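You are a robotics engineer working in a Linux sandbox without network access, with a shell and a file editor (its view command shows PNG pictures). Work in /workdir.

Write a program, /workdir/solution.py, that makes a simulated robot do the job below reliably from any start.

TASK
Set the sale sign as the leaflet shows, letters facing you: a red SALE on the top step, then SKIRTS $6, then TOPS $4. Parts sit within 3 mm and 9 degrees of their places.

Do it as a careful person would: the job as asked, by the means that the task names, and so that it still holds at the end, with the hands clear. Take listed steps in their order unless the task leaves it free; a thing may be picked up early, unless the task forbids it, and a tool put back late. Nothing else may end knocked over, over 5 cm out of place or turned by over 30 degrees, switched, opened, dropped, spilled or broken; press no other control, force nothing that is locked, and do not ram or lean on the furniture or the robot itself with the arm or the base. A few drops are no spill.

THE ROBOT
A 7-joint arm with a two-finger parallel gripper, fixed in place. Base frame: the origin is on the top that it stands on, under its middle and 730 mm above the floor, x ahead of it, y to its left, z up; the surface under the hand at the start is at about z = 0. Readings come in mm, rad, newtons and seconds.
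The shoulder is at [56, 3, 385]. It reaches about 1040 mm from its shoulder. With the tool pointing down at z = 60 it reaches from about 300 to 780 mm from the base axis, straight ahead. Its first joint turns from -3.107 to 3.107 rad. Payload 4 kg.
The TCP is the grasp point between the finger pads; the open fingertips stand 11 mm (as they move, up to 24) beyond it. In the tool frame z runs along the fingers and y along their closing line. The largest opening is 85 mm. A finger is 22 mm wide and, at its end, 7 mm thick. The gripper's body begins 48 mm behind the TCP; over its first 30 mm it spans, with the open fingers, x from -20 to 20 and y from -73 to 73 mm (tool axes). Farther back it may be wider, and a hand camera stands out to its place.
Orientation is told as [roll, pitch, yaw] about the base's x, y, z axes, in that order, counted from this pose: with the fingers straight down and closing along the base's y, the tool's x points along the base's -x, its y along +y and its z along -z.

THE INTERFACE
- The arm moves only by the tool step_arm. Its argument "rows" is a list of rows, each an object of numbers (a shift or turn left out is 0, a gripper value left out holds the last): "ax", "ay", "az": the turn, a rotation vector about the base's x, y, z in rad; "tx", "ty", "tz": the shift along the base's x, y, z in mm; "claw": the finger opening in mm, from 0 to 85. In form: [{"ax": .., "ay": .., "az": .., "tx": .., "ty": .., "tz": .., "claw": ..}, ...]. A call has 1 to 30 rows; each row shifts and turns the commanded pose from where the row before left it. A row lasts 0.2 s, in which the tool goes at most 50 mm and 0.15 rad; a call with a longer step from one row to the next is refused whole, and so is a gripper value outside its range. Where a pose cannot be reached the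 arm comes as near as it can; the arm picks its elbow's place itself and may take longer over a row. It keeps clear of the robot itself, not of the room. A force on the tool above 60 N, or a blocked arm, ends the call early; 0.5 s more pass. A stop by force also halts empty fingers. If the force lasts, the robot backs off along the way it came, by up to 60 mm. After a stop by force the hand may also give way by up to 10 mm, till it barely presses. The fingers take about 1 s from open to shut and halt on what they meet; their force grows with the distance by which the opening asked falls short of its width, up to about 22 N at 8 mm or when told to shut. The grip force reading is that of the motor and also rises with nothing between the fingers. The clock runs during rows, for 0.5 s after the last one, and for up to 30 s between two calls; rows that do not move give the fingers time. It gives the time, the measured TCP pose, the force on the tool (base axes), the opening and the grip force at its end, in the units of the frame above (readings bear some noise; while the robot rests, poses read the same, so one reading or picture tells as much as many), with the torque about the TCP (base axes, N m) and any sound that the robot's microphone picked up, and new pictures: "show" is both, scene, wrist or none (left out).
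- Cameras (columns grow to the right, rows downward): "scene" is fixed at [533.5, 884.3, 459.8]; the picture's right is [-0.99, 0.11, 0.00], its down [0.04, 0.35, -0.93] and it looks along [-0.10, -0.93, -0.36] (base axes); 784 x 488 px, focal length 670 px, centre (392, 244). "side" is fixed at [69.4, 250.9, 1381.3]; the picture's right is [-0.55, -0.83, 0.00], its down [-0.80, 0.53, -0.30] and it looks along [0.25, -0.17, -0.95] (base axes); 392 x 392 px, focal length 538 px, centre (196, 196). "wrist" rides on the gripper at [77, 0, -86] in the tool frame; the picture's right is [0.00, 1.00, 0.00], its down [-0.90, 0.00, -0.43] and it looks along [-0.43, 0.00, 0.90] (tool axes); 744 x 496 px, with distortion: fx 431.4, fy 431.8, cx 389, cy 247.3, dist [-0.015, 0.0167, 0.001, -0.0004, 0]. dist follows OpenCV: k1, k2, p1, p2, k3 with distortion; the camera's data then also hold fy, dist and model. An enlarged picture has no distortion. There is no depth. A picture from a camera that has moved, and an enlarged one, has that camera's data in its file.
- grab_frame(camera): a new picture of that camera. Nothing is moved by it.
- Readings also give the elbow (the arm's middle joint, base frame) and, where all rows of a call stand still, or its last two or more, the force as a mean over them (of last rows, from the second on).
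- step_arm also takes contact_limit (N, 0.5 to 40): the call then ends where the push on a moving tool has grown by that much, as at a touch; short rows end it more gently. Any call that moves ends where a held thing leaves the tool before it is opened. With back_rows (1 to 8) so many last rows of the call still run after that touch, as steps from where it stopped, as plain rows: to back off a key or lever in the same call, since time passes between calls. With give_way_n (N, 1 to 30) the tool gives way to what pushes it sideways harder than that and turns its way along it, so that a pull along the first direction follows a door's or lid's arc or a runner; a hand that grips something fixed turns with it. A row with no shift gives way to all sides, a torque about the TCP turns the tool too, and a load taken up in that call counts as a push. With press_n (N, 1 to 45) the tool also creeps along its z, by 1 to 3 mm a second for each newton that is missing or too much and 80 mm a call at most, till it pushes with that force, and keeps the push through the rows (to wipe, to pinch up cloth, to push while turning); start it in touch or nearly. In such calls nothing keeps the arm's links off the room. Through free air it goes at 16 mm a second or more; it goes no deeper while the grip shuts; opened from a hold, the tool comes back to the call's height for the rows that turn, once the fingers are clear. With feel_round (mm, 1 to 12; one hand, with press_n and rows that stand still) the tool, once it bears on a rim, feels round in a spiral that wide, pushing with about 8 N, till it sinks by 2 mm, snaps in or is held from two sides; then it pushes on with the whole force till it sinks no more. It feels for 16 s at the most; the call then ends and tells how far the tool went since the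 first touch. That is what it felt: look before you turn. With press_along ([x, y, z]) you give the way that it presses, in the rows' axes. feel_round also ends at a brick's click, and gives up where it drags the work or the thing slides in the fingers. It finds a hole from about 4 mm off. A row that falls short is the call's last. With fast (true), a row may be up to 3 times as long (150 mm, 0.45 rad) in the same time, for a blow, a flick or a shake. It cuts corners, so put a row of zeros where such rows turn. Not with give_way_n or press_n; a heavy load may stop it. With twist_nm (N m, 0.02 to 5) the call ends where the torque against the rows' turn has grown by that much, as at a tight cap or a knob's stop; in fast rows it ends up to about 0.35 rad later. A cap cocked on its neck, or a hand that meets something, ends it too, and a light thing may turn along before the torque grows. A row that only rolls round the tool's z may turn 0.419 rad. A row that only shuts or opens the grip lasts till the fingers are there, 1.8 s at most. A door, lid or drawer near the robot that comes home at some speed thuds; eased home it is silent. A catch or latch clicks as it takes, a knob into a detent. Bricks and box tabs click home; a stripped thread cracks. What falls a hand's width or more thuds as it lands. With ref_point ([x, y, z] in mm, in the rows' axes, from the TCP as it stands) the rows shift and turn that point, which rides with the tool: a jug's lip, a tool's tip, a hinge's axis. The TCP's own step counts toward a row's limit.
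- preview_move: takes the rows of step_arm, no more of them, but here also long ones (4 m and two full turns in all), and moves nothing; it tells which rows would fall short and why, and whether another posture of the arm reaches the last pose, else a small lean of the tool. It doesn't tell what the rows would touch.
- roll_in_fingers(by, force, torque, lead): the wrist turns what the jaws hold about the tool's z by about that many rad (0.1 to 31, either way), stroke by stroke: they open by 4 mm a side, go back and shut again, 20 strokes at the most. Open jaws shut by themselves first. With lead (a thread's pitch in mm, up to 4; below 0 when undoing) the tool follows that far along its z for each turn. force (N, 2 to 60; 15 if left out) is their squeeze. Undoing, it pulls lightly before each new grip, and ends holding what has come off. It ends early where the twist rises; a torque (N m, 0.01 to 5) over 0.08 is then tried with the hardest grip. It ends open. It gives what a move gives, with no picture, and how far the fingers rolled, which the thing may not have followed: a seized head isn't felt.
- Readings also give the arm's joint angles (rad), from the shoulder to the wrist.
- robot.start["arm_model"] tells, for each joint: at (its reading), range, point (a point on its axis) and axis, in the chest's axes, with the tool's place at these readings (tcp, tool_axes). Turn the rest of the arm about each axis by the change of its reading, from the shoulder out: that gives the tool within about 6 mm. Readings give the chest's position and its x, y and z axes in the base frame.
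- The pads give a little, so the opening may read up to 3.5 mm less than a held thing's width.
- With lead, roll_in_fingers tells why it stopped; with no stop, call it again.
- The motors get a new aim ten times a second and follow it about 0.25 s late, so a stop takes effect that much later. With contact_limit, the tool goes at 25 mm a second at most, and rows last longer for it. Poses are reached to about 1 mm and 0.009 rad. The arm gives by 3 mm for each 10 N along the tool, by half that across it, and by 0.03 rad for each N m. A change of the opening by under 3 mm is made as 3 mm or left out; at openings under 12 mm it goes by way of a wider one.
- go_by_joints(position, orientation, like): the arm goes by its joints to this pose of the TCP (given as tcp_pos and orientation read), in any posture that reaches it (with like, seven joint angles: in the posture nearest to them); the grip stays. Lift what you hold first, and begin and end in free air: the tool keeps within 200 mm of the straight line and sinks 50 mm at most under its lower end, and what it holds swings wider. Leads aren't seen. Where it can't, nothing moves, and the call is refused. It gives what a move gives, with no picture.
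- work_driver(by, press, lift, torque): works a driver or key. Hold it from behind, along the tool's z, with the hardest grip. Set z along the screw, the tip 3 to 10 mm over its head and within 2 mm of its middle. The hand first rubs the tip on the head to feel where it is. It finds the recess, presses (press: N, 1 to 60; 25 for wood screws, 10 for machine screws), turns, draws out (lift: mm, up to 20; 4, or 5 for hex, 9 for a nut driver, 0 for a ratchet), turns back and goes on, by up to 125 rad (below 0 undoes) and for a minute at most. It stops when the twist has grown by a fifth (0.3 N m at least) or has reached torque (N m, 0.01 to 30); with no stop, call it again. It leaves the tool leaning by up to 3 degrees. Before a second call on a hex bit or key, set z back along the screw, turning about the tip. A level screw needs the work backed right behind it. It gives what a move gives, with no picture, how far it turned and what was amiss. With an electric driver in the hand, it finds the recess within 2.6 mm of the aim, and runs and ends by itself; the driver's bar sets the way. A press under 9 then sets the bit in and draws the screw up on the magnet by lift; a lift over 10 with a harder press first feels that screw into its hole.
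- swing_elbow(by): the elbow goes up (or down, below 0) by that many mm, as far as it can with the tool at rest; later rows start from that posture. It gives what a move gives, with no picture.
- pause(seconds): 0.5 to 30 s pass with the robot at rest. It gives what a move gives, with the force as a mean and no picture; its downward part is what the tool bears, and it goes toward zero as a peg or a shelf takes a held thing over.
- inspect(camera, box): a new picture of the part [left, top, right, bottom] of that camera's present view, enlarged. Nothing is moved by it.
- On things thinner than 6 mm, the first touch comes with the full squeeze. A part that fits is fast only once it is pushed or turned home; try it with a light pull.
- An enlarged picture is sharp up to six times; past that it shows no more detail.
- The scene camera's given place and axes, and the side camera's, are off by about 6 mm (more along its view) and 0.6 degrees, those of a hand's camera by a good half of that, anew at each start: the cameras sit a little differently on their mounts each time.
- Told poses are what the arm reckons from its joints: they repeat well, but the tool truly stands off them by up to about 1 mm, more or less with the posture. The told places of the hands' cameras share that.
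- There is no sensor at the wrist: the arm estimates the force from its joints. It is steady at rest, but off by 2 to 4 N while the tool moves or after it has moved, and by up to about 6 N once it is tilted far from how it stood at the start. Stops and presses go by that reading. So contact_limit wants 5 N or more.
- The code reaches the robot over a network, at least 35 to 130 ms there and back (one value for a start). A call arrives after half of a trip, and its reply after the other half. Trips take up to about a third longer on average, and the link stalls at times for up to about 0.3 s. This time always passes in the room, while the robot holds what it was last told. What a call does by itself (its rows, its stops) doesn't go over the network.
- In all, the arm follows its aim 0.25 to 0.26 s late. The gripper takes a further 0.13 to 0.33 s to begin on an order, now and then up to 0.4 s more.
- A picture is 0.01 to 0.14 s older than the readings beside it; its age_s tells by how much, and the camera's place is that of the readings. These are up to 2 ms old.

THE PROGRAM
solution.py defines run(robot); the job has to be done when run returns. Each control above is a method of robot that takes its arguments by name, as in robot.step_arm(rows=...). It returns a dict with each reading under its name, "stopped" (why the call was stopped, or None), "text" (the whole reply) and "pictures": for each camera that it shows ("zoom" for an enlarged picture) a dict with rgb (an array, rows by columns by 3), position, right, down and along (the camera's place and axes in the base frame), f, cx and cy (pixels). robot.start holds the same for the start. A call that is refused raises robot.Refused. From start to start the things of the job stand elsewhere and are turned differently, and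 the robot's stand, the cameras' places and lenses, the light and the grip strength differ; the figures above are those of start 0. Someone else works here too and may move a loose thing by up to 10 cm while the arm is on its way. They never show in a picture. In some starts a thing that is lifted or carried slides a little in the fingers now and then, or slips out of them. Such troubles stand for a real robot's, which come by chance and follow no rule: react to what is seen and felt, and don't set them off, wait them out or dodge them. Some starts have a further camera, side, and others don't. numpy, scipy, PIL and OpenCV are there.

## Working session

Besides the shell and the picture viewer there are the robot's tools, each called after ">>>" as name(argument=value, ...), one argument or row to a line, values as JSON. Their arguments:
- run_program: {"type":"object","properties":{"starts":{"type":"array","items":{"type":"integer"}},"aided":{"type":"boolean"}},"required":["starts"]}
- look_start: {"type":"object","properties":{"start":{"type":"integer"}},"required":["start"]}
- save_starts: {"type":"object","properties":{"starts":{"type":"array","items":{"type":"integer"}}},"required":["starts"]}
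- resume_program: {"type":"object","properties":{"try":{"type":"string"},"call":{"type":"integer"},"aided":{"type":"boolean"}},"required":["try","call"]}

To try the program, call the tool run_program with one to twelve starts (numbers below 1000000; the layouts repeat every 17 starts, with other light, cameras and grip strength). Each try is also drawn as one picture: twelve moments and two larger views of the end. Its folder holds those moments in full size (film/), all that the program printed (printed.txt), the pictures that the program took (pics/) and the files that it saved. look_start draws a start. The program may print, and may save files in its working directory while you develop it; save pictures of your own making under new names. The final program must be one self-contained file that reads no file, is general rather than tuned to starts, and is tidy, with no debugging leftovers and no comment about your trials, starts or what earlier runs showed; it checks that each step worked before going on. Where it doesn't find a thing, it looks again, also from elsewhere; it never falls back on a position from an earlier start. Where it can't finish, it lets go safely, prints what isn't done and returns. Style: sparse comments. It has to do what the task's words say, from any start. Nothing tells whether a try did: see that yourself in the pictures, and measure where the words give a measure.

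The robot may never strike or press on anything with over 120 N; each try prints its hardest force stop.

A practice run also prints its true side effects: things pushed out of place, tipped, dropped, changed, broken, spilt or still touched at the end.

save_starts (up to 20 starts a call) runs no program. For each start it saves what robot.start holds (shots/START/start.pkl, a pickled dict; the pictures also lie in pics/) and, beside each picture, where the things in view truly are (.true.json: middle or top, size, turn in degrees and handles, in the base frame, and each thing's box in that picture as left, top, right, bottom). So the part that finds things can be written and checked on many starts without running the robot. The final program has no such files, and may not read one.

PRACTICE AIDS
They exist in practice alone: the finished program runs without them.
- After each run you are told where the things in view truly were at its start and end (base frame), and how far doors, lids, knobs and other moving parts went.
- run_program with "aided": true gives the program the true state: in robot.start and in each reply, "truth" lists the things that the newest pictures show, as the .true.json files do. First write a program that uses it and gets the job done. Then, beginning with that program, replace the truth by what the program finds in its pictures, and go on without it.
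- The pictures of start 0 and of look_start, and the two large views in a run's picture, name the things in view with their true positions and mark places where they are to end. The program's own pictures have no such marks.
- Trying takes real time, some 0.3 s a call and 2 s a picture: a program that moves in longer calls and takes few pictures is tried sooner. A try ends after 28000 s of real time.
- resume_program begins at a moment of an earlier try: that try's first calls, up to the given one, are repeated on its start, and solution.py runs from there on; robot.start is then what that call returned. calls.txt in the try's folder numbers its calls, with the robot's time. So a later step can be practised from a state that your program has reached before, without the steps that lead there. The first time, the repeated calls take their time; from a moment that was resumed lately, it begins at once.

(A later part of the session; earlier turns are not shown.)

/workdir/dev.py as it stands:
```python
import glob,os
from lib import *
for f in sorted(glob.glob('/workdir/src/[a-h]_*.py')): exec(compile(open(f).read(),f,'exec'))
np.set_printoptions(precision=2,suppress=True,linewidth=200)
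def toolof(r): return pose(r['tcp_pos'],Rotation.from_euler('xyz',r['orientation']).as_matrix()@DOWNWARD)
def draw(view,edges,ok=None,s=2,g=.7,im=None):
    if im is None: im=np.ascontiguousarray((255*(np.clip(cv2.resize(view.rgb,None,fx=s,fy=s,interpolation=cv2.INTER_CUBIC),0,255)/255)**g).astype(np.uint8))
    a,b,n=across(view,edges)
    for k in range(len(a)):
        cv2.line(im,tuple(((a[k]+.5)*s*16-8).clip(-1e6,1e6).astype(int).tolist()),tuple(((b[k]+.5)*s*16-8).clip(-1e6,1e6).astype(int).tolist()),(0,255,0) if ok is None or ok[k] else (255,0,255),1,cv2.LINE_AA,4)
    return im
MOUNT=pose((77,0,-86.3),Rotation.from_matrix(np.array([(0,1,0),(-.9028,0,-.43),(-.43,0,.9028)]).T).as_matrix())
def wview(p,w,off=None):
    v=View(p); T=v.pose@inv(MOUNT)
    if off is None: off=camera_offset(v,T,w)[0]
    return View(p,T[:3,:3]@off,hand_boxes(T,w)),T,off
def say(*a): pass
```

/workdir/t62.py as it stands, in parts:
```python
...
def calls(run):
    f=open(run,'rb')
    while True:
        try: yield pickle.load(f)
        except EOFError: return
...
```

```bash
cd /workdir && cat t57.py; for s in 154 158 165; do ls runs/043_start$s/pics | grep wrist.png | tr '\n' ' '; echo; done; python - <<'E'
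for s in (154,158,165):
    L=[l.split() for l in open('/workdir/runs/043_start%d/calls.txt'%s)]
    print(s,[(i+1,l[0]) for i,l in enumerate([l for l in L if l[3]=='grab_frame'])])
E
```

```text
from dev import *
import sys
run=sys.argv[1]
def pic(n):
    p=json.load(open(f'runs/{run}/pics/{n:03d}_wrist.json')); p['rgb']=cv2.imread(f'runs/{run}/pics/{n:03d}_wrist.png')[:,:,::-1]; return p
if __name__=='__main__':
    ims=[]
    for n in map(int,sys.argv[2:]):
        p=pic(n); T=camera_pose(p)@inv(MOUNT); print(n,T[:3,3],T[:3,2])
        im=np.ascontiguousarray((255*(p['rgb']/255)**.7).astype(np.uint8)); cv2.putText(im,str(n),(5,20),0,.7,(0,255,0),2); ims.append(im)
    while len(ims)%2: ims.append(0*ims[0])
    save('a',np.vstack([np.hstack(ims[k:k+2]) for k in range(0,len(ims),2)]))
000_wrist.png 002_wrist.png 006_wrist.png 012_wrist.png 021_wrist.png 026_wrist.png 027_wrist.png 028_wrist.png 030_wrist.png 039_wrist.png 040_wrist.png 041_wrist.png 044_wrist.png 049_wrist.png 050_wrist.png 052_wrist.png 054_wrist.png 062_wrist.png 063_wrist.png 064_wrist.png 067_wrist.png 072_wrist.png 073_wrist.png 075_wrist.png 077_wrist.png 084_wrist.png 085_wrist.png 087_wrist.png 089_wrist.png 094_wrist.png 095_wrist.png 096_wrist.png 099_wrist.png 106_wrist.png 107_wrist.png 108_wrist.png 110_wrist.png 114_wrist.png 115_wrist.png 116_wrist.png 118_wrist.png 124_wrist.png 125_wrist.png 126_wrist.png 128_wrist.png 133_wrist.png 134_wrist.png 135_wrist.png 137_wrist.png 143_wrist.png 145_wrist.png 148_wrist.png 151_wrist.png 153_wrist.png 157_wrist.png 159_wrist.png 162_wrist.png 171_wrist.png 177_wrist.png 178_wrist.png 179_wrist.png 181_wrist.png 186_wrist.png 187_wrist.png 188_wrist.png 190_wrist.png 197_wrist.png 198_wrist.png 199_wrist.png 201_wrist.png 204_wrist.png 205_wrist.png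 206_wrist.png 209_wrist.png 214_wrist.png 215_wrist.png 216_wrist.png 218_wrist.png 222_wrist.png 223_wrist.png 224_wrist.png 226_wrist.png 231_wrist.png 232_wrist.png 233_wrist.png 235_wrist.png 240_wrist.png 241_wrist.png 242_wrist.png 244_wrist.png 250_wrist.png 251_wrist.png 253_wrist.png 255_wrist.png 258_wrist.png 259_wrist.png 260_wrist.png 262_wrist.png 269_wrist.png 270_wrist.png 271_wrist.png 273_wrist.png 276_wrist.png 277_wrist.png 278_wrist.png 280_wrist.png 289_wrist.png 290_wrist.png 291_wrist.png 293_wrist.png 299_wrist.png 300_wrist.png 301_wrist.png 303_wrist.png 311_wrist.png 312_wrist.png 313_wrist.png 315_wrist.png 320_wrist.png 321_wrist.png 322_wrist.png 325_wrist.png 331_wrist.png 332_wrist.png 333_wrist.png 335_wrist.png 340_wrist.png 341_wrist.png 342_wrist.png 344_wrist.png 350_wrist.png 351_wrist.png 352_wrist.png 354_wrist.png 360_wrist.png 361_wrist.png 362_wrist.png 364_wrist.png 371_wrist.png 372_wrist.png 374_wrist.png 376_wrist.png 380_wrist.png 381_wrist.png 382_wrist.png 384_wrist.png 391_wrist.png 392_wrist.png 393_wrist.png 395_wrist.png 399_wrist.png 400_wrist.png 401_wrist.png 403_wrist.png 409_wrist.png 410_wrist.png 412_wrist.png 414_wrist.png 417_wrist.png 
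000_wrist.png 002_wrist.png 012_wrist.png 022_wrist.png 031_wrist.png 038_wrist.png 039_wrist.png 040_wrist.png 043_wrist.png 050_wrist.png 051_wrist.png 053_wrist.png 055_wrist.png 059_wrist.png 060_wrist.png 061_wrist.png 063_wrist.png 071_wrist.png 072_wrist.png 073_wrist.png 076_wrist.png 081_wrist.png 082_wrist.png 083_wrist.png 085_wrist.png 092_wrist.png 093_wrist.png 095_wrist.png 097_wrist.png 102_wrist.png 103_wrist.png 104_wrist.png 106_wrist.png 112_wrist.png 113_wrist.png 114_wrist.png 116_wrist.png 121_wrist.png 122_wrist.png 123_wrist.png 125_wrist.png 132_wrist.png 133_wrist.png 134_wrist.png 137_wrist.png 140_wrist.png 141_wrist.png 142_wrist.png 145_wrist.png 150_wrist.png 151_wrist.png 152_wrist.png 155_wrist.png 158_wrist.png 159_wrist.png 160_wrist.png 162_wrist.png 168_wrist.png 169_wrist.png 170_wrist.png 173_wrist.png 176_wrist.png 177_wrist.png 178_wrist.png 180_wrist.png 186_wrist.png 187_wrist.png 188_wrist.png 190_wrist.png 193_wrist.png 194_wrist.png 195_wrist.png 198_wrist.png 203_wrist.png 204_wrist.png 205_wrist.png 206_wrist.png 207_wrist.png 210_wrist.png 213_wrist.png 214_wrist.png 215_wrist.png 217_wrist.png 223_wrist.png 224_wrist.png 225_wrist.png 226_wrist.png 227_wrist.png 229_wrist.png 233_wrist.png 234_wrist.png 235_wrist.png 237_wrist.png 243_wrist.png 244_wrist.png 246_wrist.png 248_wrist.png 251_wrist.png 252_wrist.png 253_wrist.png 255_wrist.png 261_wrist.png 262_wrist.png 263_wrist.png 265_wrist.png 268_wrist.png 269_wrist.png 270_wrist.png 272_wrist.png 279_wrist.png 280_wrist.png 281_wrist.png 283_wrist.png 288_wrist.png 289_wrist.png 290_wrist.png 292_wrist.png 298_wrist.png 299_wrist.png 301_wrist.png 303_wrist.png 306_wrist.png 307_wrist.png 308_wrist.png 310_wrist.png 316_wrist.png 317_wrist.png 319_wrist.png 321_wrist.png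 325_wrist.png 326_wrist.png 327_wrist.png 329_wrist.png 336_wrist.png 337_wrist.png 338_wrist.png 340_wrist.png 343_wrist.png 344_wrist.png 345_wrist.png 347_wrist.png 352_wrist.png 353_wrist.png 357_wrist.png 360_wrist.png 362_wrist.png 365_wrist.png 371_wrist.png 373_wrist.png 375_wrist.png 378_wrist.png 381_wrist.png 403_wrist.png 405_wrist.png 407_wrist.png 410_wrist.png 417_wrist.png 424_wrist.png 425_wrist.png 426_wrist.png 428_wrist.png 431_wrist.png 432_wrist.png 433_wrist.png 435_wrist.png 440_wrist.png 441_wrist.png 443_wrist.png 445_wrist.png 448_wrist.png 450_wrist.png 
000_wrist.png 002_wrist.png 006_wrist.png 015_wrist.png 022_wrist.png 027_wrist.png 028_wrist.png 029_wrist.png 032_wrist.png 039_wrist.png 040_wrist.png 042_wrist.png 044_wrist.png 049_wrist.png 050_wrist.png 051_wrist.png 054_wrist.png 061_wrist.png 062_wrist.png 064_wrist.png 066_wrist.png 071_wrist.png 072_wrist.png 073_wrist.png 076_wrist.png 083_wrist.png 084_wrist.png 085_wrist.png 088_wrist.png 093_wrist.png 094_wrist.png 095_wrist.png 097_wrist.png 103_wrist.png 104_wrist.png 106_wrist.png 108_wrist.png 113_wrist.png 114_wrist.png 115_wrist.png 118_wrist.png 124_wrist.png 125_wrist.png 127_wrist.png 129_wrist.png 132_wrist.png 133_wrist.png 135_wrist.png 137_wrist.png 143_wrist.png 144_wrist.png 145_wrist.png 147_wrist.png 151_wrist.png 152_wrist.png 153_wrist.png 155_wrist.png 161_wrist.png 162_wrist.png 163_wrist.png 165_wrist.png 170_wrist.png 171_wrist.png 172_wrist.png 174_wrist.png 181_wrist.png 182_wrist.png 183_wrist.png 185_wrist.png 189_wrist.png 190_wrist.png 191_wrist.png 193_wrist.png 198_wrist.png 199_wrist.png 201_wrist.png 203_wrist.png 206_wrist.png 207_wrist.png 208_wrist.png 211_wrist.png 216_wrist.png 217_wrist.png 218_wrist.png 221_wrist.png 225_wrist.png 226_wrist.png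 227_wrist.png 229_wrist.png 236_wrist.png 237_wrist.png 238_wrist.png 240_wrist.png 244_wrist.png 245_wrist.png 246_wrist.png 248_wrist.png 253_wrist.png 254_wrist.png 255_wrist.png 258_wrist.png 261_wrist.png 262_wrist.png 263_wrist.png 265_wrist.png 271_wrist.png 272_wrist.png 273_wrist.png 275_wrist.png 278_wrist.png 279_wrist.png 280_wrist.png 283_wrist.png 288_wrist.png 291_wrist.png 293_wrist.png 299_wrist.png 305_wrist.png 310_wrist.png 315_wrist.png 318_wrist.png 321_wrist.png 330_wrist.png 336_wrist.png 337_wrist.png 338_wrist.png 341_wrist.png 345_wrist.png 346_wrist.png 347_wrist.png 349_wrist.png 355_wrist.png 356_wrist.png 357_wrist.png 360_wrist.png 364_wrist.png 365_wrist.png 366_wrist.png 368_wrist.png 374_wrist.png 375_wrist.png 376_wrist.png 378_wrist.png 382_wrist.png 383_wrist.png 384_wrist.png 386_wrist.png 391_wrist.png 392_wrist.png 393_wrist.png 395_wrist.png 398_wrist.png 399_wrist.png 400_wrist.png 402_wrist.png 408_wrist.png 409_wrist.png 410_wrist.png 412_wrist.png 418_wrist.png 
154 [(1, '2'), (2, '5'), (3, '9'), (4, '15'), (5, '19'), (6, '23'), (7, '29'), (8, '37'), (9, '41'), (10, '47'), (11, '55'), (12, '59'), (13, '65'), (14, '73'), (15, '77'), (16, '83'), (17, '90'), (18, '94'), (19, '99'), (20, '107'), (21, '111'), (22, '116'), (23, '118'), (24, '120'), (25, '123'), (26, '125'), (27, '128'), (28, '130'), (29, '133'), (30, '141'), (31, '146'), (32, '154'), (33, '158'), (34, '164'), (35, '171'), (36, '175'), (37, '180'), (38, '187'), (39, '191'), (40, '196'), (41, '204'), (42, '208'), (43, '214'), (44, '221'), (45, '225'), (46, '231'), (47, '238'), (48, '242'), (49, '250'), (50, '259'), (51, '263'), (52, '270'), (53, '279'), (54, '283'), (55, '289'), (56, '297'), (57, '301'), (58, '307'), (59, '316'), (60, '320'), (61, '327'), (62, '335'),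 (63, '339'), (64, '345'), (65, '353'), (66, '357'), (67, '363'), (68, '370')]
158 [(1, '2'), (2, '9'), (3, '16'), (4, '22'), (5, '27'), (6, '31'), (7, '37'), (8, '44'), (9, '48'), (10, '54'), (11, '62'), (12, '66'), (13, '72'), (14, '80'), (15, '84'), (16, '89'), (17, '97'), (18, '101'), (19, '107'), (20, '114'), (21, '118'), (22, '123'), (23, '130'), (24, '134'), (25, '139'), (26, '146'), (27, '150'), (28, '155'), (29, '162'), (30, '166'), (31, '171'), (32, '180'), (33, '184'), (34, '189'), (35, '198'), (36, '202'), (37, '208'), (38, '215'), (39, '219'), (40, '224'), (41, '231'), (42, '235'), (43, '241'), (44, '249'), (45, '253'), (46, '259'), (47, '266'), (48, '270'), (49, '276'), (50, '284'), (51, '288'), (52, '294'), (53, '301'), (54, '305'), (55, '310'), (56, '314'), (57, '317'), (58, '319'), (59, '322'), (60, '327'), (61, '329'), (62, '331'), (63, '334'), (64, '336'), (65, '356'), (66, '358'), (67, '360'), (68, '363'), (69, '370'), (70, '376'), (71, '383'), (72, '387'), (73, '392'), (74, '399'), (75, '401')]
165 [(1, '2'), (2, '5'), (3, '11'), (4, '16'), (5, '20'), (6, '24'), (7, '30'), (8, '38'), (9, '42'), (10, '48'), (11, '56'), (12, '60'), (13, '66'), (14, '74'), (15, '78'), (16, '83'), (17, '91'), (18, '95'), (19, '101'), (20, '108'), (21, '112'), (22, '117'), (23, '124'), (24, '128'), (25, '133'), (26, '141'), (27, '145'), (28, '151'), (29, '158'), (30, '162'), (31, '167'), (32, '174'), (33, '178'), (34, '183'), (35, '191'), (36, '195'), (37, '201'), (38, '208'), (39, '212'), (40, '217'), (41, '224'), (42, '228'), (43, '233'), (44, '240'), (45, '244'), (46, '249'), (47, '252'), (48, '254'), (49, '259'), (50, '264'), (51, '269'), (52, '273'), (53, '276'), (54, '279'), (55, '287'), (56, '293'), (57, '301'), (58, '305'), (59, '311'), (60, '319'), (61, '323'), (62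, '329'), (63, '336'), (64, '340'), (65, '345'), (66, '352'), (67, '356'), (68, '361'), (69, '371')]
```

```bash
cd /workdir && cat > t90.py <<'E'
import sys,cv2,numpy as np
sets=[(154,[135,137,143,145,171,177]),(158,[347,352,353,357,403,424]),(165,[280,283,288,291,330,336])]
rows=[]
for s,ns in sets:
    ims=[]
    for n in ns:
        im=cv2.imread(f'runs/043_start{s}/pics/{n:03d}_wrist.png')
        im=(255*(im/255)**.7).astype(np.uint8)
        im=cv2.resize(im,None,fx=.6,fy=.6,interpolation=cv2.INTER_AREA)
        cv2.putText(im,f'{s}:{n}',(5,18),0,.6,(0,255,0),2); ims.append(im)
    rows+= [np.hstack(ims[:3]),np.hstack(ims[3:])]
cv2.imwrite('v/a.png',np.vstack(rows))
E
python t90.py
```

```text
(no output)
```

View /workdir/v/a.png

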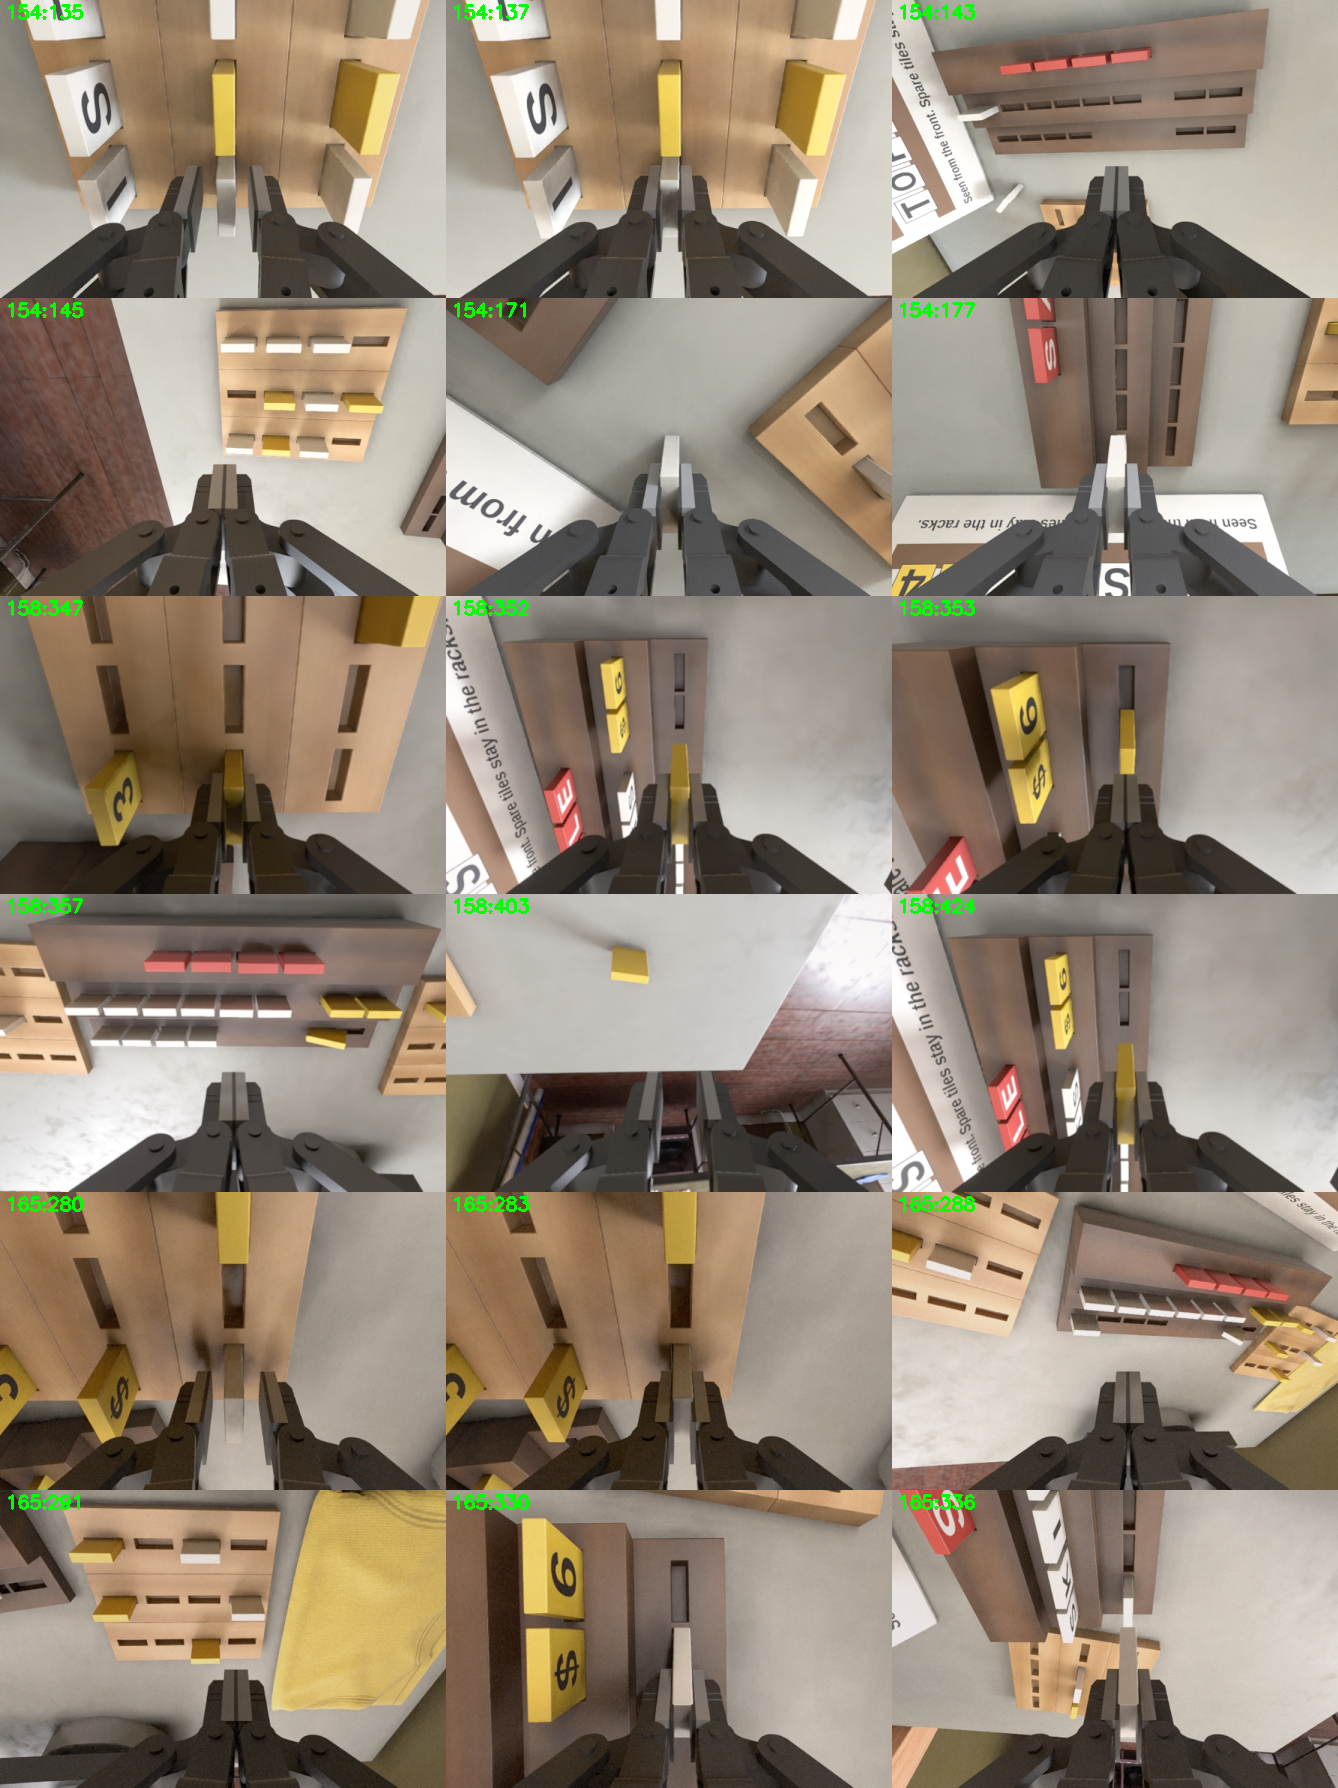

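>>> run_program(
  starts=[166,167,168,169,170,171,172,173,174,175,176,177],
)

```text
start 166: the program ran to its end; ended at 535 s after 338 calls; force stops 0; side effects: none; picture: runs/044_start166/film.png
truly, at the start (base frame, mm): sign block middle [357.0, -89.0, 28.0], turned -134.0 degrees; letter tile middle [98.0, -206.0, 27.0], turned -134.0 degrees; letter tile middle [139.0, -247.0, 27.0], turned -134.0 degrees; letter tile middle [109.0, -277.0, 27.0], turned -134.0 degrees; letter tile middle [181.0, -287.0, 27.0], turned -134.0 degrees; letter tile middle [620.0, 129.0, 27.0], turned -132.0 degrees; letter tile middle [606.0, 200.0, 27.0], turned -132.0 degrees; letter tile middle [649.0, 161.0, 27.0], turned -132.0 degrees; letter tile middle [505.0, 175.0, 27.0], turned -132.0 degrees; letter tile middle [38.0, -268.0, 27.0], turned -134.0 degrees; letter tile middle [477.0, 143.0, 27.0], turned -132.0 degrees; price tile middle [169.0, -216.0, 27.0], turned -134.0 degrees; price tile middle [520.0, 104.0, 27.0], turned -132.0 degrees; letter tile middle [592.0, 97.0, 27.0], turned -132.0 degrees; letter tile middle [128.0, -175.0, 27.0], turned -134.0 degrees; letter tile middle [151.0, -318.0, 27.0], turned -134.0 degrees
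truly, at the end (base frame, mm): sign block middle [357.0, -89.0, 28.0], turned -134.0 degrees; letter tile middle [432.0, -85.0, 67.0], turned -135.0 degrees; letter tile middle [405.0, -111.0, 67.0], turned -135.0 degrees; letter tile middle [379.0, -138.0, 67.0], turned -135.0 degrees; letter tile middle [354.0, -164.0, 67.0], turned -135.0 degrees; letter tile middle [329.0, -117.0, 47.0], turned -135.0 degrees; letter tile middle [433.0, -11.0, 47.0], turned -135.0 degrees; letter tile middle [407.0, -38.0, 47.0], turned -135.0 degrees; letter tile middle [381.0, -65.0, 47.0], turned -135.0 degrees; letter tile middle [423.0, 50.0, 27.0], turned -135.0 degrees; letter tile middle [459.0, 15.0, 47.0], turned -135.0 degrees; price tile middle [245.0, -133.0, 27.0], turned -135.0 degrees; price tile middle [255.0, -194.0, 47.0], turned -135.0 degrees; letter tile middle [355.0, -91.0, 47.0], turned -135.0 degrees; letter tile middle [397.0, 23.0, 27.0], turned -135.0 degrees; letter tile middle [371.0, -3.0, 27.0], turned -135.0 degrees

start 167: the program ran to its end; ended at 511 s after 323 calls; force stops 0; side effects: none; picture: runs/044_start167/film.png
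truly, at the start (base frame, mm): sign block middle [382.0, 140.0, 28.0], turned -99.0 degrees; letter tile middle [277.0, -134.0, 27.0], turned -90.0 degrees; letter tile middle [335.0, -134.0, 27.0], turned -90.0 degrees; letter tile middle [335.0, -177.0, 27.0], turned -90.0 degrees; letter tile middle [393.0, -134.0, 27.0], turned -90.0 degrees; letter tile middle [401.0, 471.0, 27.0], turned -94.0 degrees; letter tile middle [346.0, 518.0, 27.0], turned -94.0 degrees; letter tile middle [404.0, 514.0, 27.0], turned -94.0 degrees; letter tile middle [282.0, 436.0, 27.0], turned -94.0 degrees; letter tile middle [277.0, -220.0, 27.0], turned -90.0 degrees; letter tile middle [279.0, 393.0, 27.0], turned -94.0 degrees; price tile middle [335.0, -91.0, 27.0], turned -90.0 degrees; price tile middle [337.0, 389.0, 27.0], turned -94.0 degrees; letter tile middle [398.0, 428.0, 27.0], turned -94.0 degrees; letter tile middle [277.0, -91.0, 27.0], turned -90.0 degrees; letter tile middle [393.0, -177.0, 27.0], turned -90.0 degrees
truly, at the end (base frame, mm): sign block middle [382.0, 140.0, 28.0], turned -99.0 degrees; letter tile middle [441.0, 187.0, 67.0], turned -98.0 degrees; letter tile middle [434.0, 150.0, 67.0], turned -98.0 degrees; letter tile middle [429.0, 114.0, 67.0], turned -98.0 degrees; letter tile middle [423.0, 77.0, 67.0], turned -98.0 degrees; letter tile middle [377.0, 102.0, 47.0], turned -98.0 degrees; letter tile middle [399.0, 247.0, 47.0], turned -98.0 degrees; letter tile middle [393.0, 211.0, 47.0], turned -98.0 degrees; letter tile middle [388.0, 174.0, 47.0], turned -98.0 degrees; letter tile middle [356.0, 292.0, 27.0], turned -98.0 degrees; letter tile middle [405.0, 284.0, 47.0], turned -98.0 degrees; price tile middle [316.0,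 39.0, 27.0], turned -98.0 degrees; price tile middle [360.0, -5.0, 47.0], turned -98.0 degrees; letter tile middle [382.0, 138.0, 47.0], turned -98.0 degrees; letter tile middle [350.0, 255.0, 27.0], turned -98.0 degrees; letter tile middle [344.0, 218.0, 27.0], turned -98.0 degrees

start 168: the program ran to its end; ended at 536 s after 329 calls; force stops 0; side effects: none; picture: runs/044_start168/film.png
truly, at the start (base frame, mm): sign block middle [383.0, -114.0, 28.0], turned -128.0 degrees; letter tile middle [137.0, -255.0, 27.0], turned -135.0 degrees; letter tile middle [178.0, -296.0, 27.0], turned -135.0 degrees; letter tile middle [147.0, -326.0, 27.0], turned -135.0 degrees; letter tile middle [219.0, -337.0, 27.0], turned -135.0 degrees; letter tile middle [643.0, 87.0, 27.0], turned -135.0 degrees; letter tile middle [633.0, 159.0, 27.0], turned -135.0 degrees; letter tile middle [674.0, 118.0, 27.0], turned -135.0 degrees; letter tile middle [531.0, 139.0, 27.0], turned -135.0 degrees; letter tile middle [76.0, -316.0, 27.0], turned -135.0 degrees; letter tile middle [500.0, 109.0, 27.0], turned -135.0 degrees; price tile middle [208.0, -266.0, 27.0], turned -135.0 degrees; price tile middle [541.0, 68.0, 27.0], turned -135.0 degrees; letter tile middle [613.0, 57.0, 27.0], turned -135.0 degrees; letter tile middle [167.0, -225.0, 27.0], turned -135.0 degrees; letter tile middle [188.0, -367.0, 27.0], turned -135.0 degrees
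truly, at the end (base frame, mm): sign block middle [383.0, -114.0, 28.0], turned -128.0 degrees; letter tile middle [456.0, -102.0, 67.0], turned -128.0 degrees; letter tile middle [433.0, -130.0, 67.0], turned -128.0 degrees; letter tile middle [411.0, -160.0, 67.0], turned -128.0 degrees; letter tile middle [388.0, -188.0, 67.0], turned -128.0 degrees; letter tile middle [359.0, -145.0, 47.0], turned -128.0 degrees; letter tile middle [451.0, -29.0, 47.0], turned -128.0 degrees; letter tile middle [428.0, -58.0, 47.0], turned -128.0 degrees; letter tile middle [405.0, -87.0, 47.0], turned -128.0 degrees; letter tile middle [434.0, 31.0, 27.0], turned -128.0 degrees; letter tile middle [474.0, 0.0, 47.0], turned -128.0 degrees; price tile middle [275.0, -168.0, 27.0], turned -128.0 degrees; price tile middle [292.0, -229.0, 47.0], turned -128.0 degrees; letter tile middle [382.0, -116.0, 47.0], turned -128.0 degrees; letter tile middle [412.0, 3.0, 27.0], turned -129.0 degrees; letter tile middle [388.0, -27.0, 27.0], turned -128.0 degrees

start 169: the program ran to its end; ended at 550 s after 335 calls; force stops 0; side effects: none; picture: runs/044_start169/film.png
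truly, at the start (base frame, mm): sign block middle [386.0, 129.0, 28.0], turned -90.0 degrees; letter tile middle [277.0, -134.0, 27.0], turned -90.0 degrees; letter tile middle [335.0, -134.0, 27.0], turned -90.0 degrees; letter tile middle [335.0, -177.0, 27.0], turned -90.0 degrees; letter tile middle [393.0, -134.0, 27.0], turned -90.0 degrees; letter tile middle [391.0, 467.0, 27.0], turned -95.0 degrees; letter tile middle [337.0, 514.0, 27.0], turned -95.0 degrees; letter tile middle [394.0, 509.0, 27.0], turned -95.0 degrees; letter tile middle [272.0, 433.0, 27.0], turned -95.0 degrees; letter tile middle [277.0, -220.0, 27.0], turned -90.0 degrees; letter tile middle [268.0, 390.0, 27.0], turned -95.0 degrees; price tile middle [335.0, -91.0, 27.0], turned -90.0 degrees; price tile middle [326.0, 386.0, 27.0], turned -95.0 degrees; letter tile middle [388.0, 424.0, 27.0], turned -95.0 degrees; letter tile middle [277.0, -91.0, 27.0], turned -90.0 degrees; letter tile middle [393.0, -177.0, 27.0], turned -90.0 degrees
truly, at the end (base frame, mm): sign block middle [386.0, 129.0, 28.0], turned -90.0 degrees; letter tile middle [435.0, 184.0, 67.0], turned -90.0 degrees; letter tile middle [436.0, 147.0, 67.0], turned -90.0 degrees; letter tile middle [436.0, 110.0, 67.0], turned -90.0 degrees; letter tile middle [436.0, 74.0, 67.0], turned -90.0 degrees; letter tile middle [385.0, 90.0, 47.0], turned -90.0 degrees; letter tile middle [385.0, 239.0, 47.0], turned -90.0 degrees; letter tile middle [386.0, 202.0, 47.0], turned -90.0 degrees; letter tile middle [386.0, 164.0, 47.0], turned -90.0 degrees; letter tile middle [336.0, 275.0, 27.0], turned -90.0 degrees; letter tile middle [385.0, 275.0, 47.0], turned -90.0 degrees; price tile middle [335.0, 20.0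, 27.0], turned -90.0 degrees; price tile middle [386.0, -16.0, 47.0], turned -90.0 degrees; letter tile middle [386.0, 127.0, 47.0], turned -90.0 degrees; letter tile middle [336.0, 238.0, 27.0], turned -90.0 degrees; letter tile middle [336.0, 201.0, 27.0], turned -90.0 degrees

start 170: the program ran to its end; ended at 627 s after 373 calls; force stops 0; side effects: none; picture: runs/044_start170/film.png
truly, at the start (base frame, mm): sign block middle [366.0, 34.0, 28.0], turned -141.0 degrees; letter tile middle [172.0, -149.0, 27.0], turned -135.0 degrees; letter tile middle [213.0, -190.0, 27.0], turned -135.0 degrees; letter tile middle [183.0, -220.0, 27.0], turned -135.0 degrees; letter tile middle [254.0, -231.0, 27.0], turned -135.0 degrees; letter tile middle [679.0, 198.0, 27.0], turned -134.0 degrees; letter tile middle [667.0, 269.0, 27.0], turned -134.0 degrees; letter tile middle [709.0, 229.0, 27.0], turned -134.0 degrees; letter tile middle [566.0, 247.0, 27.0], turned -134.0 degrees; letter tile middle [111.0, -210.0, 27.0], turned -135.0 degrees; letter tile middle [536.0, 216.0, 27.0], turned -134.0 degrees; price tile middle [244.0, -159.0, 27.0], turned -135.0 degrees; price tile middle [578.0, 176.0, 27.0], turned -134.0 degrees; letter tile middle [649.0, 167.0, 27.0], turned -134.0 degrees; letter tile middle [203.0, -118.0, 27.0], turned -135.0 degrees; letter tile middle [224.0, -261.0, 27.0], turned -135.0 degrees
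truly, at the end (base frame, mm): sign block middle [366.0, 34.0, 28.0], turned -141.0 degrees; letter tile middle [441.0, 30.0, 67.0], turned -140.0 degrees; letter tile middle [412.0, 6.0, 67.0], turned -141.0 degrees; letter tile middle [383.0, -17.0, 67.0], turned -141.0 degrees; letter tile middle [355.0, -40.0, 67.0], turned -141.0 degrees; letter tile middle [336.0, 9.0, 47.0], turned -141.0 degrees; letter tile middle [451.0, 103.0, 47.0], turned -141.0 degrees; letter tile middle [422.0, 79.0, 47.0], turned -141.0 degrees; letter tile middle [393.0, 55.0, 47.0], turned -141.0 degrees; letter tile middle [448.0, 165.0, 27.0], turned -141.0 degrees; letter tile middle [479.0, 126.0, 47.0], turned -141.0 degrees; price tile middle [250.0, 3.0, 27.0], turned -141.0 degrees; price tile middle [253.0, -58.0, 47.0], turned -141.0 degrees; letter tile middle [365.0, 33.0, 47.0], turned -141.0 degrees; letter tile middle [419.0, 142.0, 27.0], turned -141.0 degrees; letter tile middle [390.0, 119.0, 27.0], turned -141.0 degrees

start 171: the program ran to its end; ended at 665 s after 352 calls; force stops 0; side effects: none; picture: runs/044_start171/film.png
truly, at the start (base frame, mm): sign block middle [452.0, 55.0, 28.0], turned 132.0 degrees; letter tile middle [208.0, -184.0, 27.0], turned -135.0 degrees; letter tile middle [249.0, -225.0, 27.0], turned -135.0 degrees; letter tile middle [218.0, -256.0, 27.0], turned -135.0 degrees; letter tile middle [290.0, -266.0, 27.0], turned -135.0 degrees; letter tile middle [723.0, 168.0, 27.0], turned -138.0 degrees; letter tile middle [716.0, 240.0, 27.0], turned -138.0 degrees; letter tile middle [755.0, 197.0, 27.0], turned -138.0 degrees; letter tile middle [613.0, 224.0, 27.0], turned -138.0 degrees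; letter tile middle [147.0, -245.0, 27.0], turned -135.0 degrees; letter tile middle [582.0, 195.0, 27.0], turned -138.0 degrees; price tile middle [279.0, -195.0, 27.0], turned -135.0 degrees; price tile middle [621.0, 153.0, 27.0], turned -138.0 degrees; letter tile middle [692.0, 139.0, 27.0], turned -138.0 degrees; letter tile middle [238.0, -154.0, 27.0], turned -135.0 degrees; letter tile middle [259.0, -297.0, 27.0], turned -135.0 degrees
truly, at the end (base frame, mm): sign block middle [452.0, 54.0, 28.0], turned 132.0 degrees; letter tile middle [451.0, -20.0, 67.0], turned 132.0 degrees; letter tile middle [426.0, 7.0, 67.0], turned 132.0 degrees; letter tile middle [402.0, 35.0, 67.0], turned 132.0 degrees; letter tile middle [377.0, 62.0, 67.0], turned 132.0 degrees; letter tile middle [425.0, 84.0, 47.0], turned 132.0 degrees; letter tile middle [524.0, -26.0, 47.0], turned 132.0 degrees; letter tile middle [499.0, 1.0, 47.0], turned 132.0 degrees; letter tile middle [474.0, 29.0, 47.0], turned 132.0 degrees; letter tile middle [586.0, -21.0, 27.0], turned 132.0 degrees; letter tile middle [549.0, -54.0, 47.0], turned 132.0 degrees; price tile middle [415.0, 169.0, 27.0], turned 132.0 degrees; price tile middle [354.0, 163.0, 47.0], turned 132.0 degrees; letter tile middle [450.0, 56.0, 47.0], turned 132.0 degrees; letter tile middle [562.0, 6.0, 27.0], turned 132.0 degrees; letter tile middle [536.0, 34.0, 27.0], turned 132.0 degrees

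start 172: the program ran to its end; ended at 499 s after 320 calls; force stops 0; side effects: none; picture: runs/044_start172/film.png
truly, at the start (base frame, mm): sign block middle [389.0, 143.0, 28.0], turned -90.0 degrees; letter tile middle [273.0, -119.0, 27.0], turned -95.0 degrees; letter tile middle [331.0, -124.0, 27.0], turned -95.0 degrees; letter tile middle [328.0, -166.0, 27.0], turned -95.0 degrees; letter tile middle [389.0, -128.0, 27.0], turned -95.0 degrees; letter tile middle [390.0, 486.0, 27.0], turned -87.0 degrees; letter tile middle [330.0, 525.0, 27.0], turned -87.0 degrees; letter tile middle [388.0, 529.0, 27.0], turned -87.0 degrees; letter tile middle [277.0, 436.0, 27.0], turned -87.0 degrees; letter tile middle [266.0, -205.0, 27.0], turned -95.0 degrees; letter tile middle [279.0, 393.0, 27.0], turned -87.0 degrees; price tile middle [334.0, -81.0, 27.0], turned -95.0 degrees; price tile middle [337.0, 397.0, 27.0], turned -87.0 degrees; letter tile middle [393.0, 443.0, 27.0], turned -87.0 degrees; letter tile middle [277.0, -76.0, 27.0], turned -95.0 degrees; letter tile middle [385.0, -171.0, 27.0], turned -95.0 degrees
truly, at the end (base frame, mm): sign block middle [389.0, 143.0, 28.0], turned -90.0 degrees; letter tile middle [439.0, 198.0, 67.0], turned -91.0 degrees; letter tile middle [439.0, 162.0, 67.0], turned -90.0 degrees; letter tile middle [439.0, 124.0, 67.0], turned -90.0 degrees; letter tile middle [438.0, 88.0, 67.0], turned -91.0 degrees; letter tile middle [388.0, 104.0, 47.0], turned -90.0 degrees; letter tile middle [389.0, 252.0, 47.0], turned -90.0 degrees; letter tile middle [389.0, 215.0, 47.0], turned -91.0 degrees; letter tile middle [389.0, 178.0, 47.0], turned -90.0 degrees; letter tile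 middle [340.0, 290.0, 27.0], turned -91.0 degrees; letter tile middle [389.0, 289.0, 47.0], turned -91.0 degrees; price tile middle [337.0, 35.0, 27.0], turned -90.0 degrees; price tile middle [387.0, -2.0, 47.0], turned -90.0 degrees; letter tile middle [389.0, 141.0, 47.0], turned -90.0 degrees; letter tile middle [339.0, 252.0, 27.0], turned -90.0 degrees; letter tile middle [339.0, 216.0, 27.0], turned -91.0 degrees

start 173: the program ran to its end; ended at 545 s after 323 calls; force stops 0; side effects: none; picture: runs/044_start173/film.png
truly, at the start (base frame, mm): sign block middle [369.0, -165.0, 28.0], turned -145.0 degrees; letter tile middle [102.0, -290.0, 27.0], turned -135.0 degrees; letter tile middle [143.0, -331.0, 27.0], turned -135.0 degrees; letter tile middle [112.0, -362.0, 27.0], turned -135.0 degrees; letter tile middle [184.0, -372.0, 27.0], turned -135.0 degrees; letter tile middle [614.0, 54.0, 27.0], turned -133.0 degrees; letter tile middle [601.0, 125.0, 27.0], turned -133.0 degrees; letter tile middle [644.0, 86.0, 27.0], turned -133.0 degrees; letter tile middle [500.0, 102.0, 27.0], turned -133.0 degrees; letter tile middle [41.0, -351.0, 27.0], turned -135.0 degrees; letter tile middle [471.0, 70.0, 27.0], turned -133.0 degrees; price tile middle [173.0, -301.0, 27.0], turned -135.0 degrees; price tile middle [513.0, 31.0, 27.0], turned -133.0 degrees; letter tile middle [585.0, 23.0, 27.0], turned -133.0 degrees; letter tile middle [132.0, -260.0, 27.0], turned -135.0 degrees; letter tile middle [153.0, -403.0, 27.0], turned -135.0 degrees
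truly, at the end (base frame, mm): sign block middle [369.0, -165.0, 28.0], turned -145.0 degrees; letter tile middle [443.0, -175.0, 67.0], turned -144.0 degrees; letter tile middle [412.0, -196.0, 67.0], turned -144.0 degrees; letter tile middle [383.0, -217.0, 67.0], turned -145.0 degrees; letter tile middle [352.0, -239.0, 67.0], turned -145.0 degrees; letter tile middle [337.0, -189.0, 47.0], turned -145.0 degrees; letter tile middle [457.0, -103.0, 47.0], turned -145.0 degrees; letter tile middle [427.0, -124.0, 47.0], turned -145.0 degrees; letter tile middle [398.0, -145.0, 47.0], turned -144.0 degrees; letter tile middle [458.0, -40.0, 27.0], turned -145.0 degrees; letter tile middle [488.0, -81.0, 47.0], turned -145.0 degrees; price tile middle [251.0, -188.0, 27.0], turned -145.0 degrees; price tile middle [249.0, -250.0, 47.0], turned -144.0 degrees; letter tile middle [367.0, -167.0, 47.0], turned -145.0 degrees; letter tile middle [428.0, -61.0, 27.0], turned -144.0 degrees; letter tile middle [398.0, -83.0, 27.0], turned -145.0 degrees

start 174: the program ran to its end; ended at 541 s after 328 calls; force stops 0; side effects: none; picture: runs/044_start174/film.png
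truly, at the start (base frame, mm): sign block middle [415.0, -82.0, 28.0], turned -131.0 degrees; letter tile middle [172.0, -220.0, 27.0], turned -135.0 degrees; letter tile middle [213.0, -261.0, 27.0], turned -135.0 degrees; letter tile middle [183.0, -291.0, 27.0], turned -135.0 degrees; letter tile middle [254.0, -302.0, 27.0], turned -135.0 degrees; letter tile middle [680.0, 123.0, 27.0], turned -141.0 degrees; letter tile middle [677.0, 195.0, 27.0], turned -141.0 degrees; letter tile middle [714.0, 150.0, 27.0], turned -141.0 degrees; letter tile middle [574.0, 185.0, 27.0], turned -141.0 degrees; letter tile middle [111.0, -280.0, 27.0], turned -135.0 degrees; letter tile middle [541.0, 158.0, 27.0], turned -141.0 degrees; price tile middle [244.0, -230.0, 27.0], turned -135.0 degrees; price tile middle [577.0, 113.0, 27.0], turned -141.0 degrees; letter tile middle [647.0, 95.0, 27.0], turned -141.0 degrees; letter tile middle [203.0, -189.0, 27.0], turned -135.0 degrees; letter tile middle [224.0, -332.0, 27.0], turned -135.0 degrees
truly, at the end (base frame, mm): sign block middle [415.0, -82.0, 28.0], turned -131.0 degrees; letter tile middle [490.0, -73.0, 67.0], turned -132.0 degrees; letter tile middle [465.0, -102.0, 67.0], turned -131.0 degrees; letter tile middle [441.0, -129.0, 67.0], turned -131.0 degrees; letter tile middle [416.0, -156.0, 67.0], turned -131.0 degrees; letter tile middle [390.0, -111.0, 47.0], turned -131.0 degrees; letter tile middle [488.0, 0.0, 47.0], turned -131.0 degrees; letter tile middle [463.0, -28.0, 47.0], turned -131.0 degrees; letter tile middle [439.0, -56.0, 47.0], turned -131.0 degrees; letter tile middle [474.0, 60.0, 27.0], turned -131.0 degrees; letter tile middle [512.0, 27.0, 47.0], turned -131.0 degrees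; price tile middle [306.0, -131.0, 27.0], turned -132.0 degrees; price tile middle [319.0, -192.0, 47.0], turned -131.0 degrees; letter tile middle [414.0, -84.0, 47.0], turned -131.0 degrees; letter tile middle [449.0, 33.0, 27.0], turned -132.0 degrees; letter tile middle [426.0, 5.0, 27.0], turned -131.0 degrees

start 175: the program ran to its end; ended at 530 s after 329 calls; force stops 0; side effects: none; picture: runs/044_start175/film.png
truly, at the start (base frame, mm): sign block middle [389.0, 158.0, 28.0], turned -89.0 degrees; letter tile middle [268.0, -133.0, 27.0], turned -86.0 degrees; letter tile middle [326.0, -129.0, 27.0], turned -86.0 degrees; letter tile middle [329.0, -172.0, 27.0], turned -86.0 degrees; letter tile middle [384.0, -125.0, 27.0], turned -86.0 degrees; letter tile middle [403.0, 468.0, 27.0], turned -90.0 degrees; letter tile middle [346.0, 512.0, 27.0], turned -90.0 degrees; letter tile middle [404.0, 511.0, 27.0], turned -90.0 degrees; letter tile middle [287.0, 426.0, 27.0], turned -90.0 degrees; letter tile middle [274.0, -219.0, 27.0], turned -86.0 degrees; letter tile middle [287.0, 383.0, 27.0], turned -90.0 degrees; price tile middle [323.0, -86.0, 27.0], turned -86.0 degrees; price tile middle [345.0, 383.0, 27.0], turned -90.0 degrees; letter tile middle [403.0, 425.0, 27.0], turned -90.0 degrees; letter tile middle [265.0, -90.0, 27.0], turned -86.0 degrees; letter tile middle [387.0, -168.0, 27.0], turned -86.0 degrees
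truly, at the end (base frame, mm): sign block middle [389.0, 158.0, 28.0], turned -89.0 degrees; letter tile middle [437.0, 214.0, 67.0], turned -88.0 degrees; letter tile middle [438.0, 178.0, 67.0], turned -88.0 degrees; letter tile middle [439.0, 140.0, 67.0], turned -88.0 degrees; letter tile middle [440.0, 103.0, 67.0], turned -88.0 degrees; letter tile middle [390.0, 118.0, 47.0], turned -88.0 degrees; letter tile middle [386.0, 266.0, 47.0], turned -89.0 degrees; letter tile middle [387.0, 230.0, 47.0], turned -88.0 degrees; letter tile middle [389.0, 193.0, 47.0], turned -89.0 degrees; letter tile middle [335.0, 303.0, 27.0], turned -88.0 degrees; letter tile middle [385.0, 304.0, 47.0], turned -88.0 degrees; price tile middle [341.0, 47.0, 27.0], turned -88.0 degrees; price tile middle [392.0, 11.0, 47.0], turned -89.0 degrees; letter tile middle [389.0, 156.0, 47.0], turned -88.0 degrees; letter tile middle [337.0, 265.0, 27.0], turned -88.0 degrees; letter tile middle [337.0, 228.0, 27.0], turned -88.0 degrees

start 176: the program ran to its end; ended at 793 s after 423 calls; force stops 0; side effects: none; picture: runs/044_start176/film.png
truly, at the start (base frame, mm): sign block middle [373.0, 160.0, 28.0], turned -93.0 degrees; letter tile middle [277.0, -134.0, 27.0], turned -90.0 degrees; letter tile middle [335.0, -134.0, 27.0], turned -90.0 degrees; letter tile middle [335.0, -177.0, 27.0], turned -90.0 degrees; letter tile middle [393.0, -134.0, 27.0], turned -90.0 degrees; letter tile middle [389.0, 467.0, 27.0], turned -93.0 degrees; letter tile middle [333.0, 512.0, 27.0], turned -93.0 degrees; letter tile middle [391.0, 510.0, 27.0], turned -93.0 degrees; letter tile middle [271.0, 429.0, 27.0], turned -93.0 degrees; letter tile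 middle [277.0, -220.0, 27.0], turned -90.0 degrees; letter tile middle [269.0, 386.0, 27.0], turned -93.0 degrees; price tile middle [335.0, -91.0, 27.0], turned -90.0 degrees; price tile middle [327.0, 383.0, 27.0], turned -93.0 degrees; letter tile middle [387.0, 424.0, 27.0], turned -93.0 degrees; letter tile middle [277.0, -91.0, 27.0], turned -90.0 degrees; letter tile middle [393.0, -177.0, 27.0], turned -90.0 degrees
truly, at the end (base frame, mm): sign block middle [373.0, 160.0, 28.0], turned -93.0 degrees; letter tile middle [425.0, 213.0, 67.0], turned -92.0 degrees; letter tile middle [423.0, 176.0, 67.0], turned -93.0 degrees; letter tile middle [422.0, 139.0, 67.0], turned -92.0 degrees; letter tile middle [420.0, 102.0, 67.0], turned -92.0 degrees; letter tile middle [372.0, 121.0, 47.0], turned -93.0 degrees; letter tile middle [379.0, 269.0, 47.0], turned -93.0 degrees; letter tile middle [376.0, 232.0, 47.0], turned -93.0 degrees; letter tile middle [375.0, 195.0, 47.0], turned -93.0 degrees; letter tile middle [330.0, 308.0, 27.0], turned -93.0 degrees; letter tile middle [380.0, 306.0, 47.0], turned -93.0 degrees; price tile middle [318.0, 54.0, 27.0], turned -92.0 degrees; price tile middle [366.0, 14.0, 47.0], turned -92.0 degrees; letter tile middle [373.0, 158.0, 47.0], turned -92.0 degrees; letter tile middle [328.0, 272.0, 27.0], turned -93.0 degrees; letter tile middle [327.0, 234.0, 27.0], turned -93.0 degrees

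start 177: the program ran to its end; ended at 634 s after 357 calls; force stops 0; side effects: none; picture: runs/044_start177/film.png
truly, at the start (base frame, mm): sign block middle [417.0, -137.0, 28.0], turned -139.0 degrees; letter tile middle [133.0, -234.0, 27.0], turned -137.0 degrees; letter tile middle [173.0, -276.0, 27.0], turned -137.0 degrees; letter tile middle [142.0, -306.0, 27.0], turned -137.0 degrees; letter tile middle [213.0, -318.0, 27.0], turned -137.0 degrees; letter tile middle [643.0, 78.0, 27.0], turned -140.0 degrees; letter tile middle [639.0, 150.0, 27.0], turned -140.0 degrees; letter tile middle [676.0, 105.0, 27.0], turned -140.0 degrees; letter tile middle [536.0, 140.0, 27.0], turned -140.0 degrees; letter tile middle [71.0, -293.0, 27.0], turned -137.0 degrees; letter tile middle [503.0, 112.0, 27.0], turned -140.0 degrees; price tile middle [205.0, -247.0, 27.0], turned -137.0 degrees; price tile middle [540.0, 68.0, 27.0], turned -140.0 degrees; letter tile middle [610.0, 50.0, 27.0], turned -140.0 degrees; letter tile middle [165.0, -204.0, 27.0], turned -137.0 degrees; letter tile middle [182.0, -348.0, 27.0], turned -137.0 degrees
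truly, at the end (base frame, mm): sign block middle [417.0, -137.0, 28.0], turned -139.0 degrees; letter tile middle [491.0, -139.0, 67.0], turned -139.0 degrees; letter tile middle [463.0, -163.0, 67.0], turned -139.0 degrees; letter tile middle [436.0, -188.0, 67.0], turned -139.0 degrees; letter tile middle [407.0, -212.0, 67.0], turned -139.0 degrees; letter tile middle [387.0, -163.0, 47.0], turned -139.0 degrees; letter tile middle [500.0, -67.0, 47.0], turned -139.0 degrees; letter tile middle [471.0, -91.0, 47.0], turned -139.0 degrees; letter tile middle [444.0, -114.0, 47.0], turned -139.0 degrees; letter tile middle [495.0, -4.0, 27.0], turned -139.0 degrees; letter tile middle [527.0, -43.0, 47.0], turned -139.0 degrees; price tile middle [302.0, -171.0, 27.0], turned -139.0 degrees; price tile middle [306.0, -233.0, 47.0], turned -139.0 degrees; letter tile middle [416.0, -139.0, 47.0], turned -139.0 degrees; letter tile middle [467.0, -28.0, 27.0], turned -139.0 degrees; letter tile middle [439.0, -53.0, 27.0], turned -139.0 degrees
```

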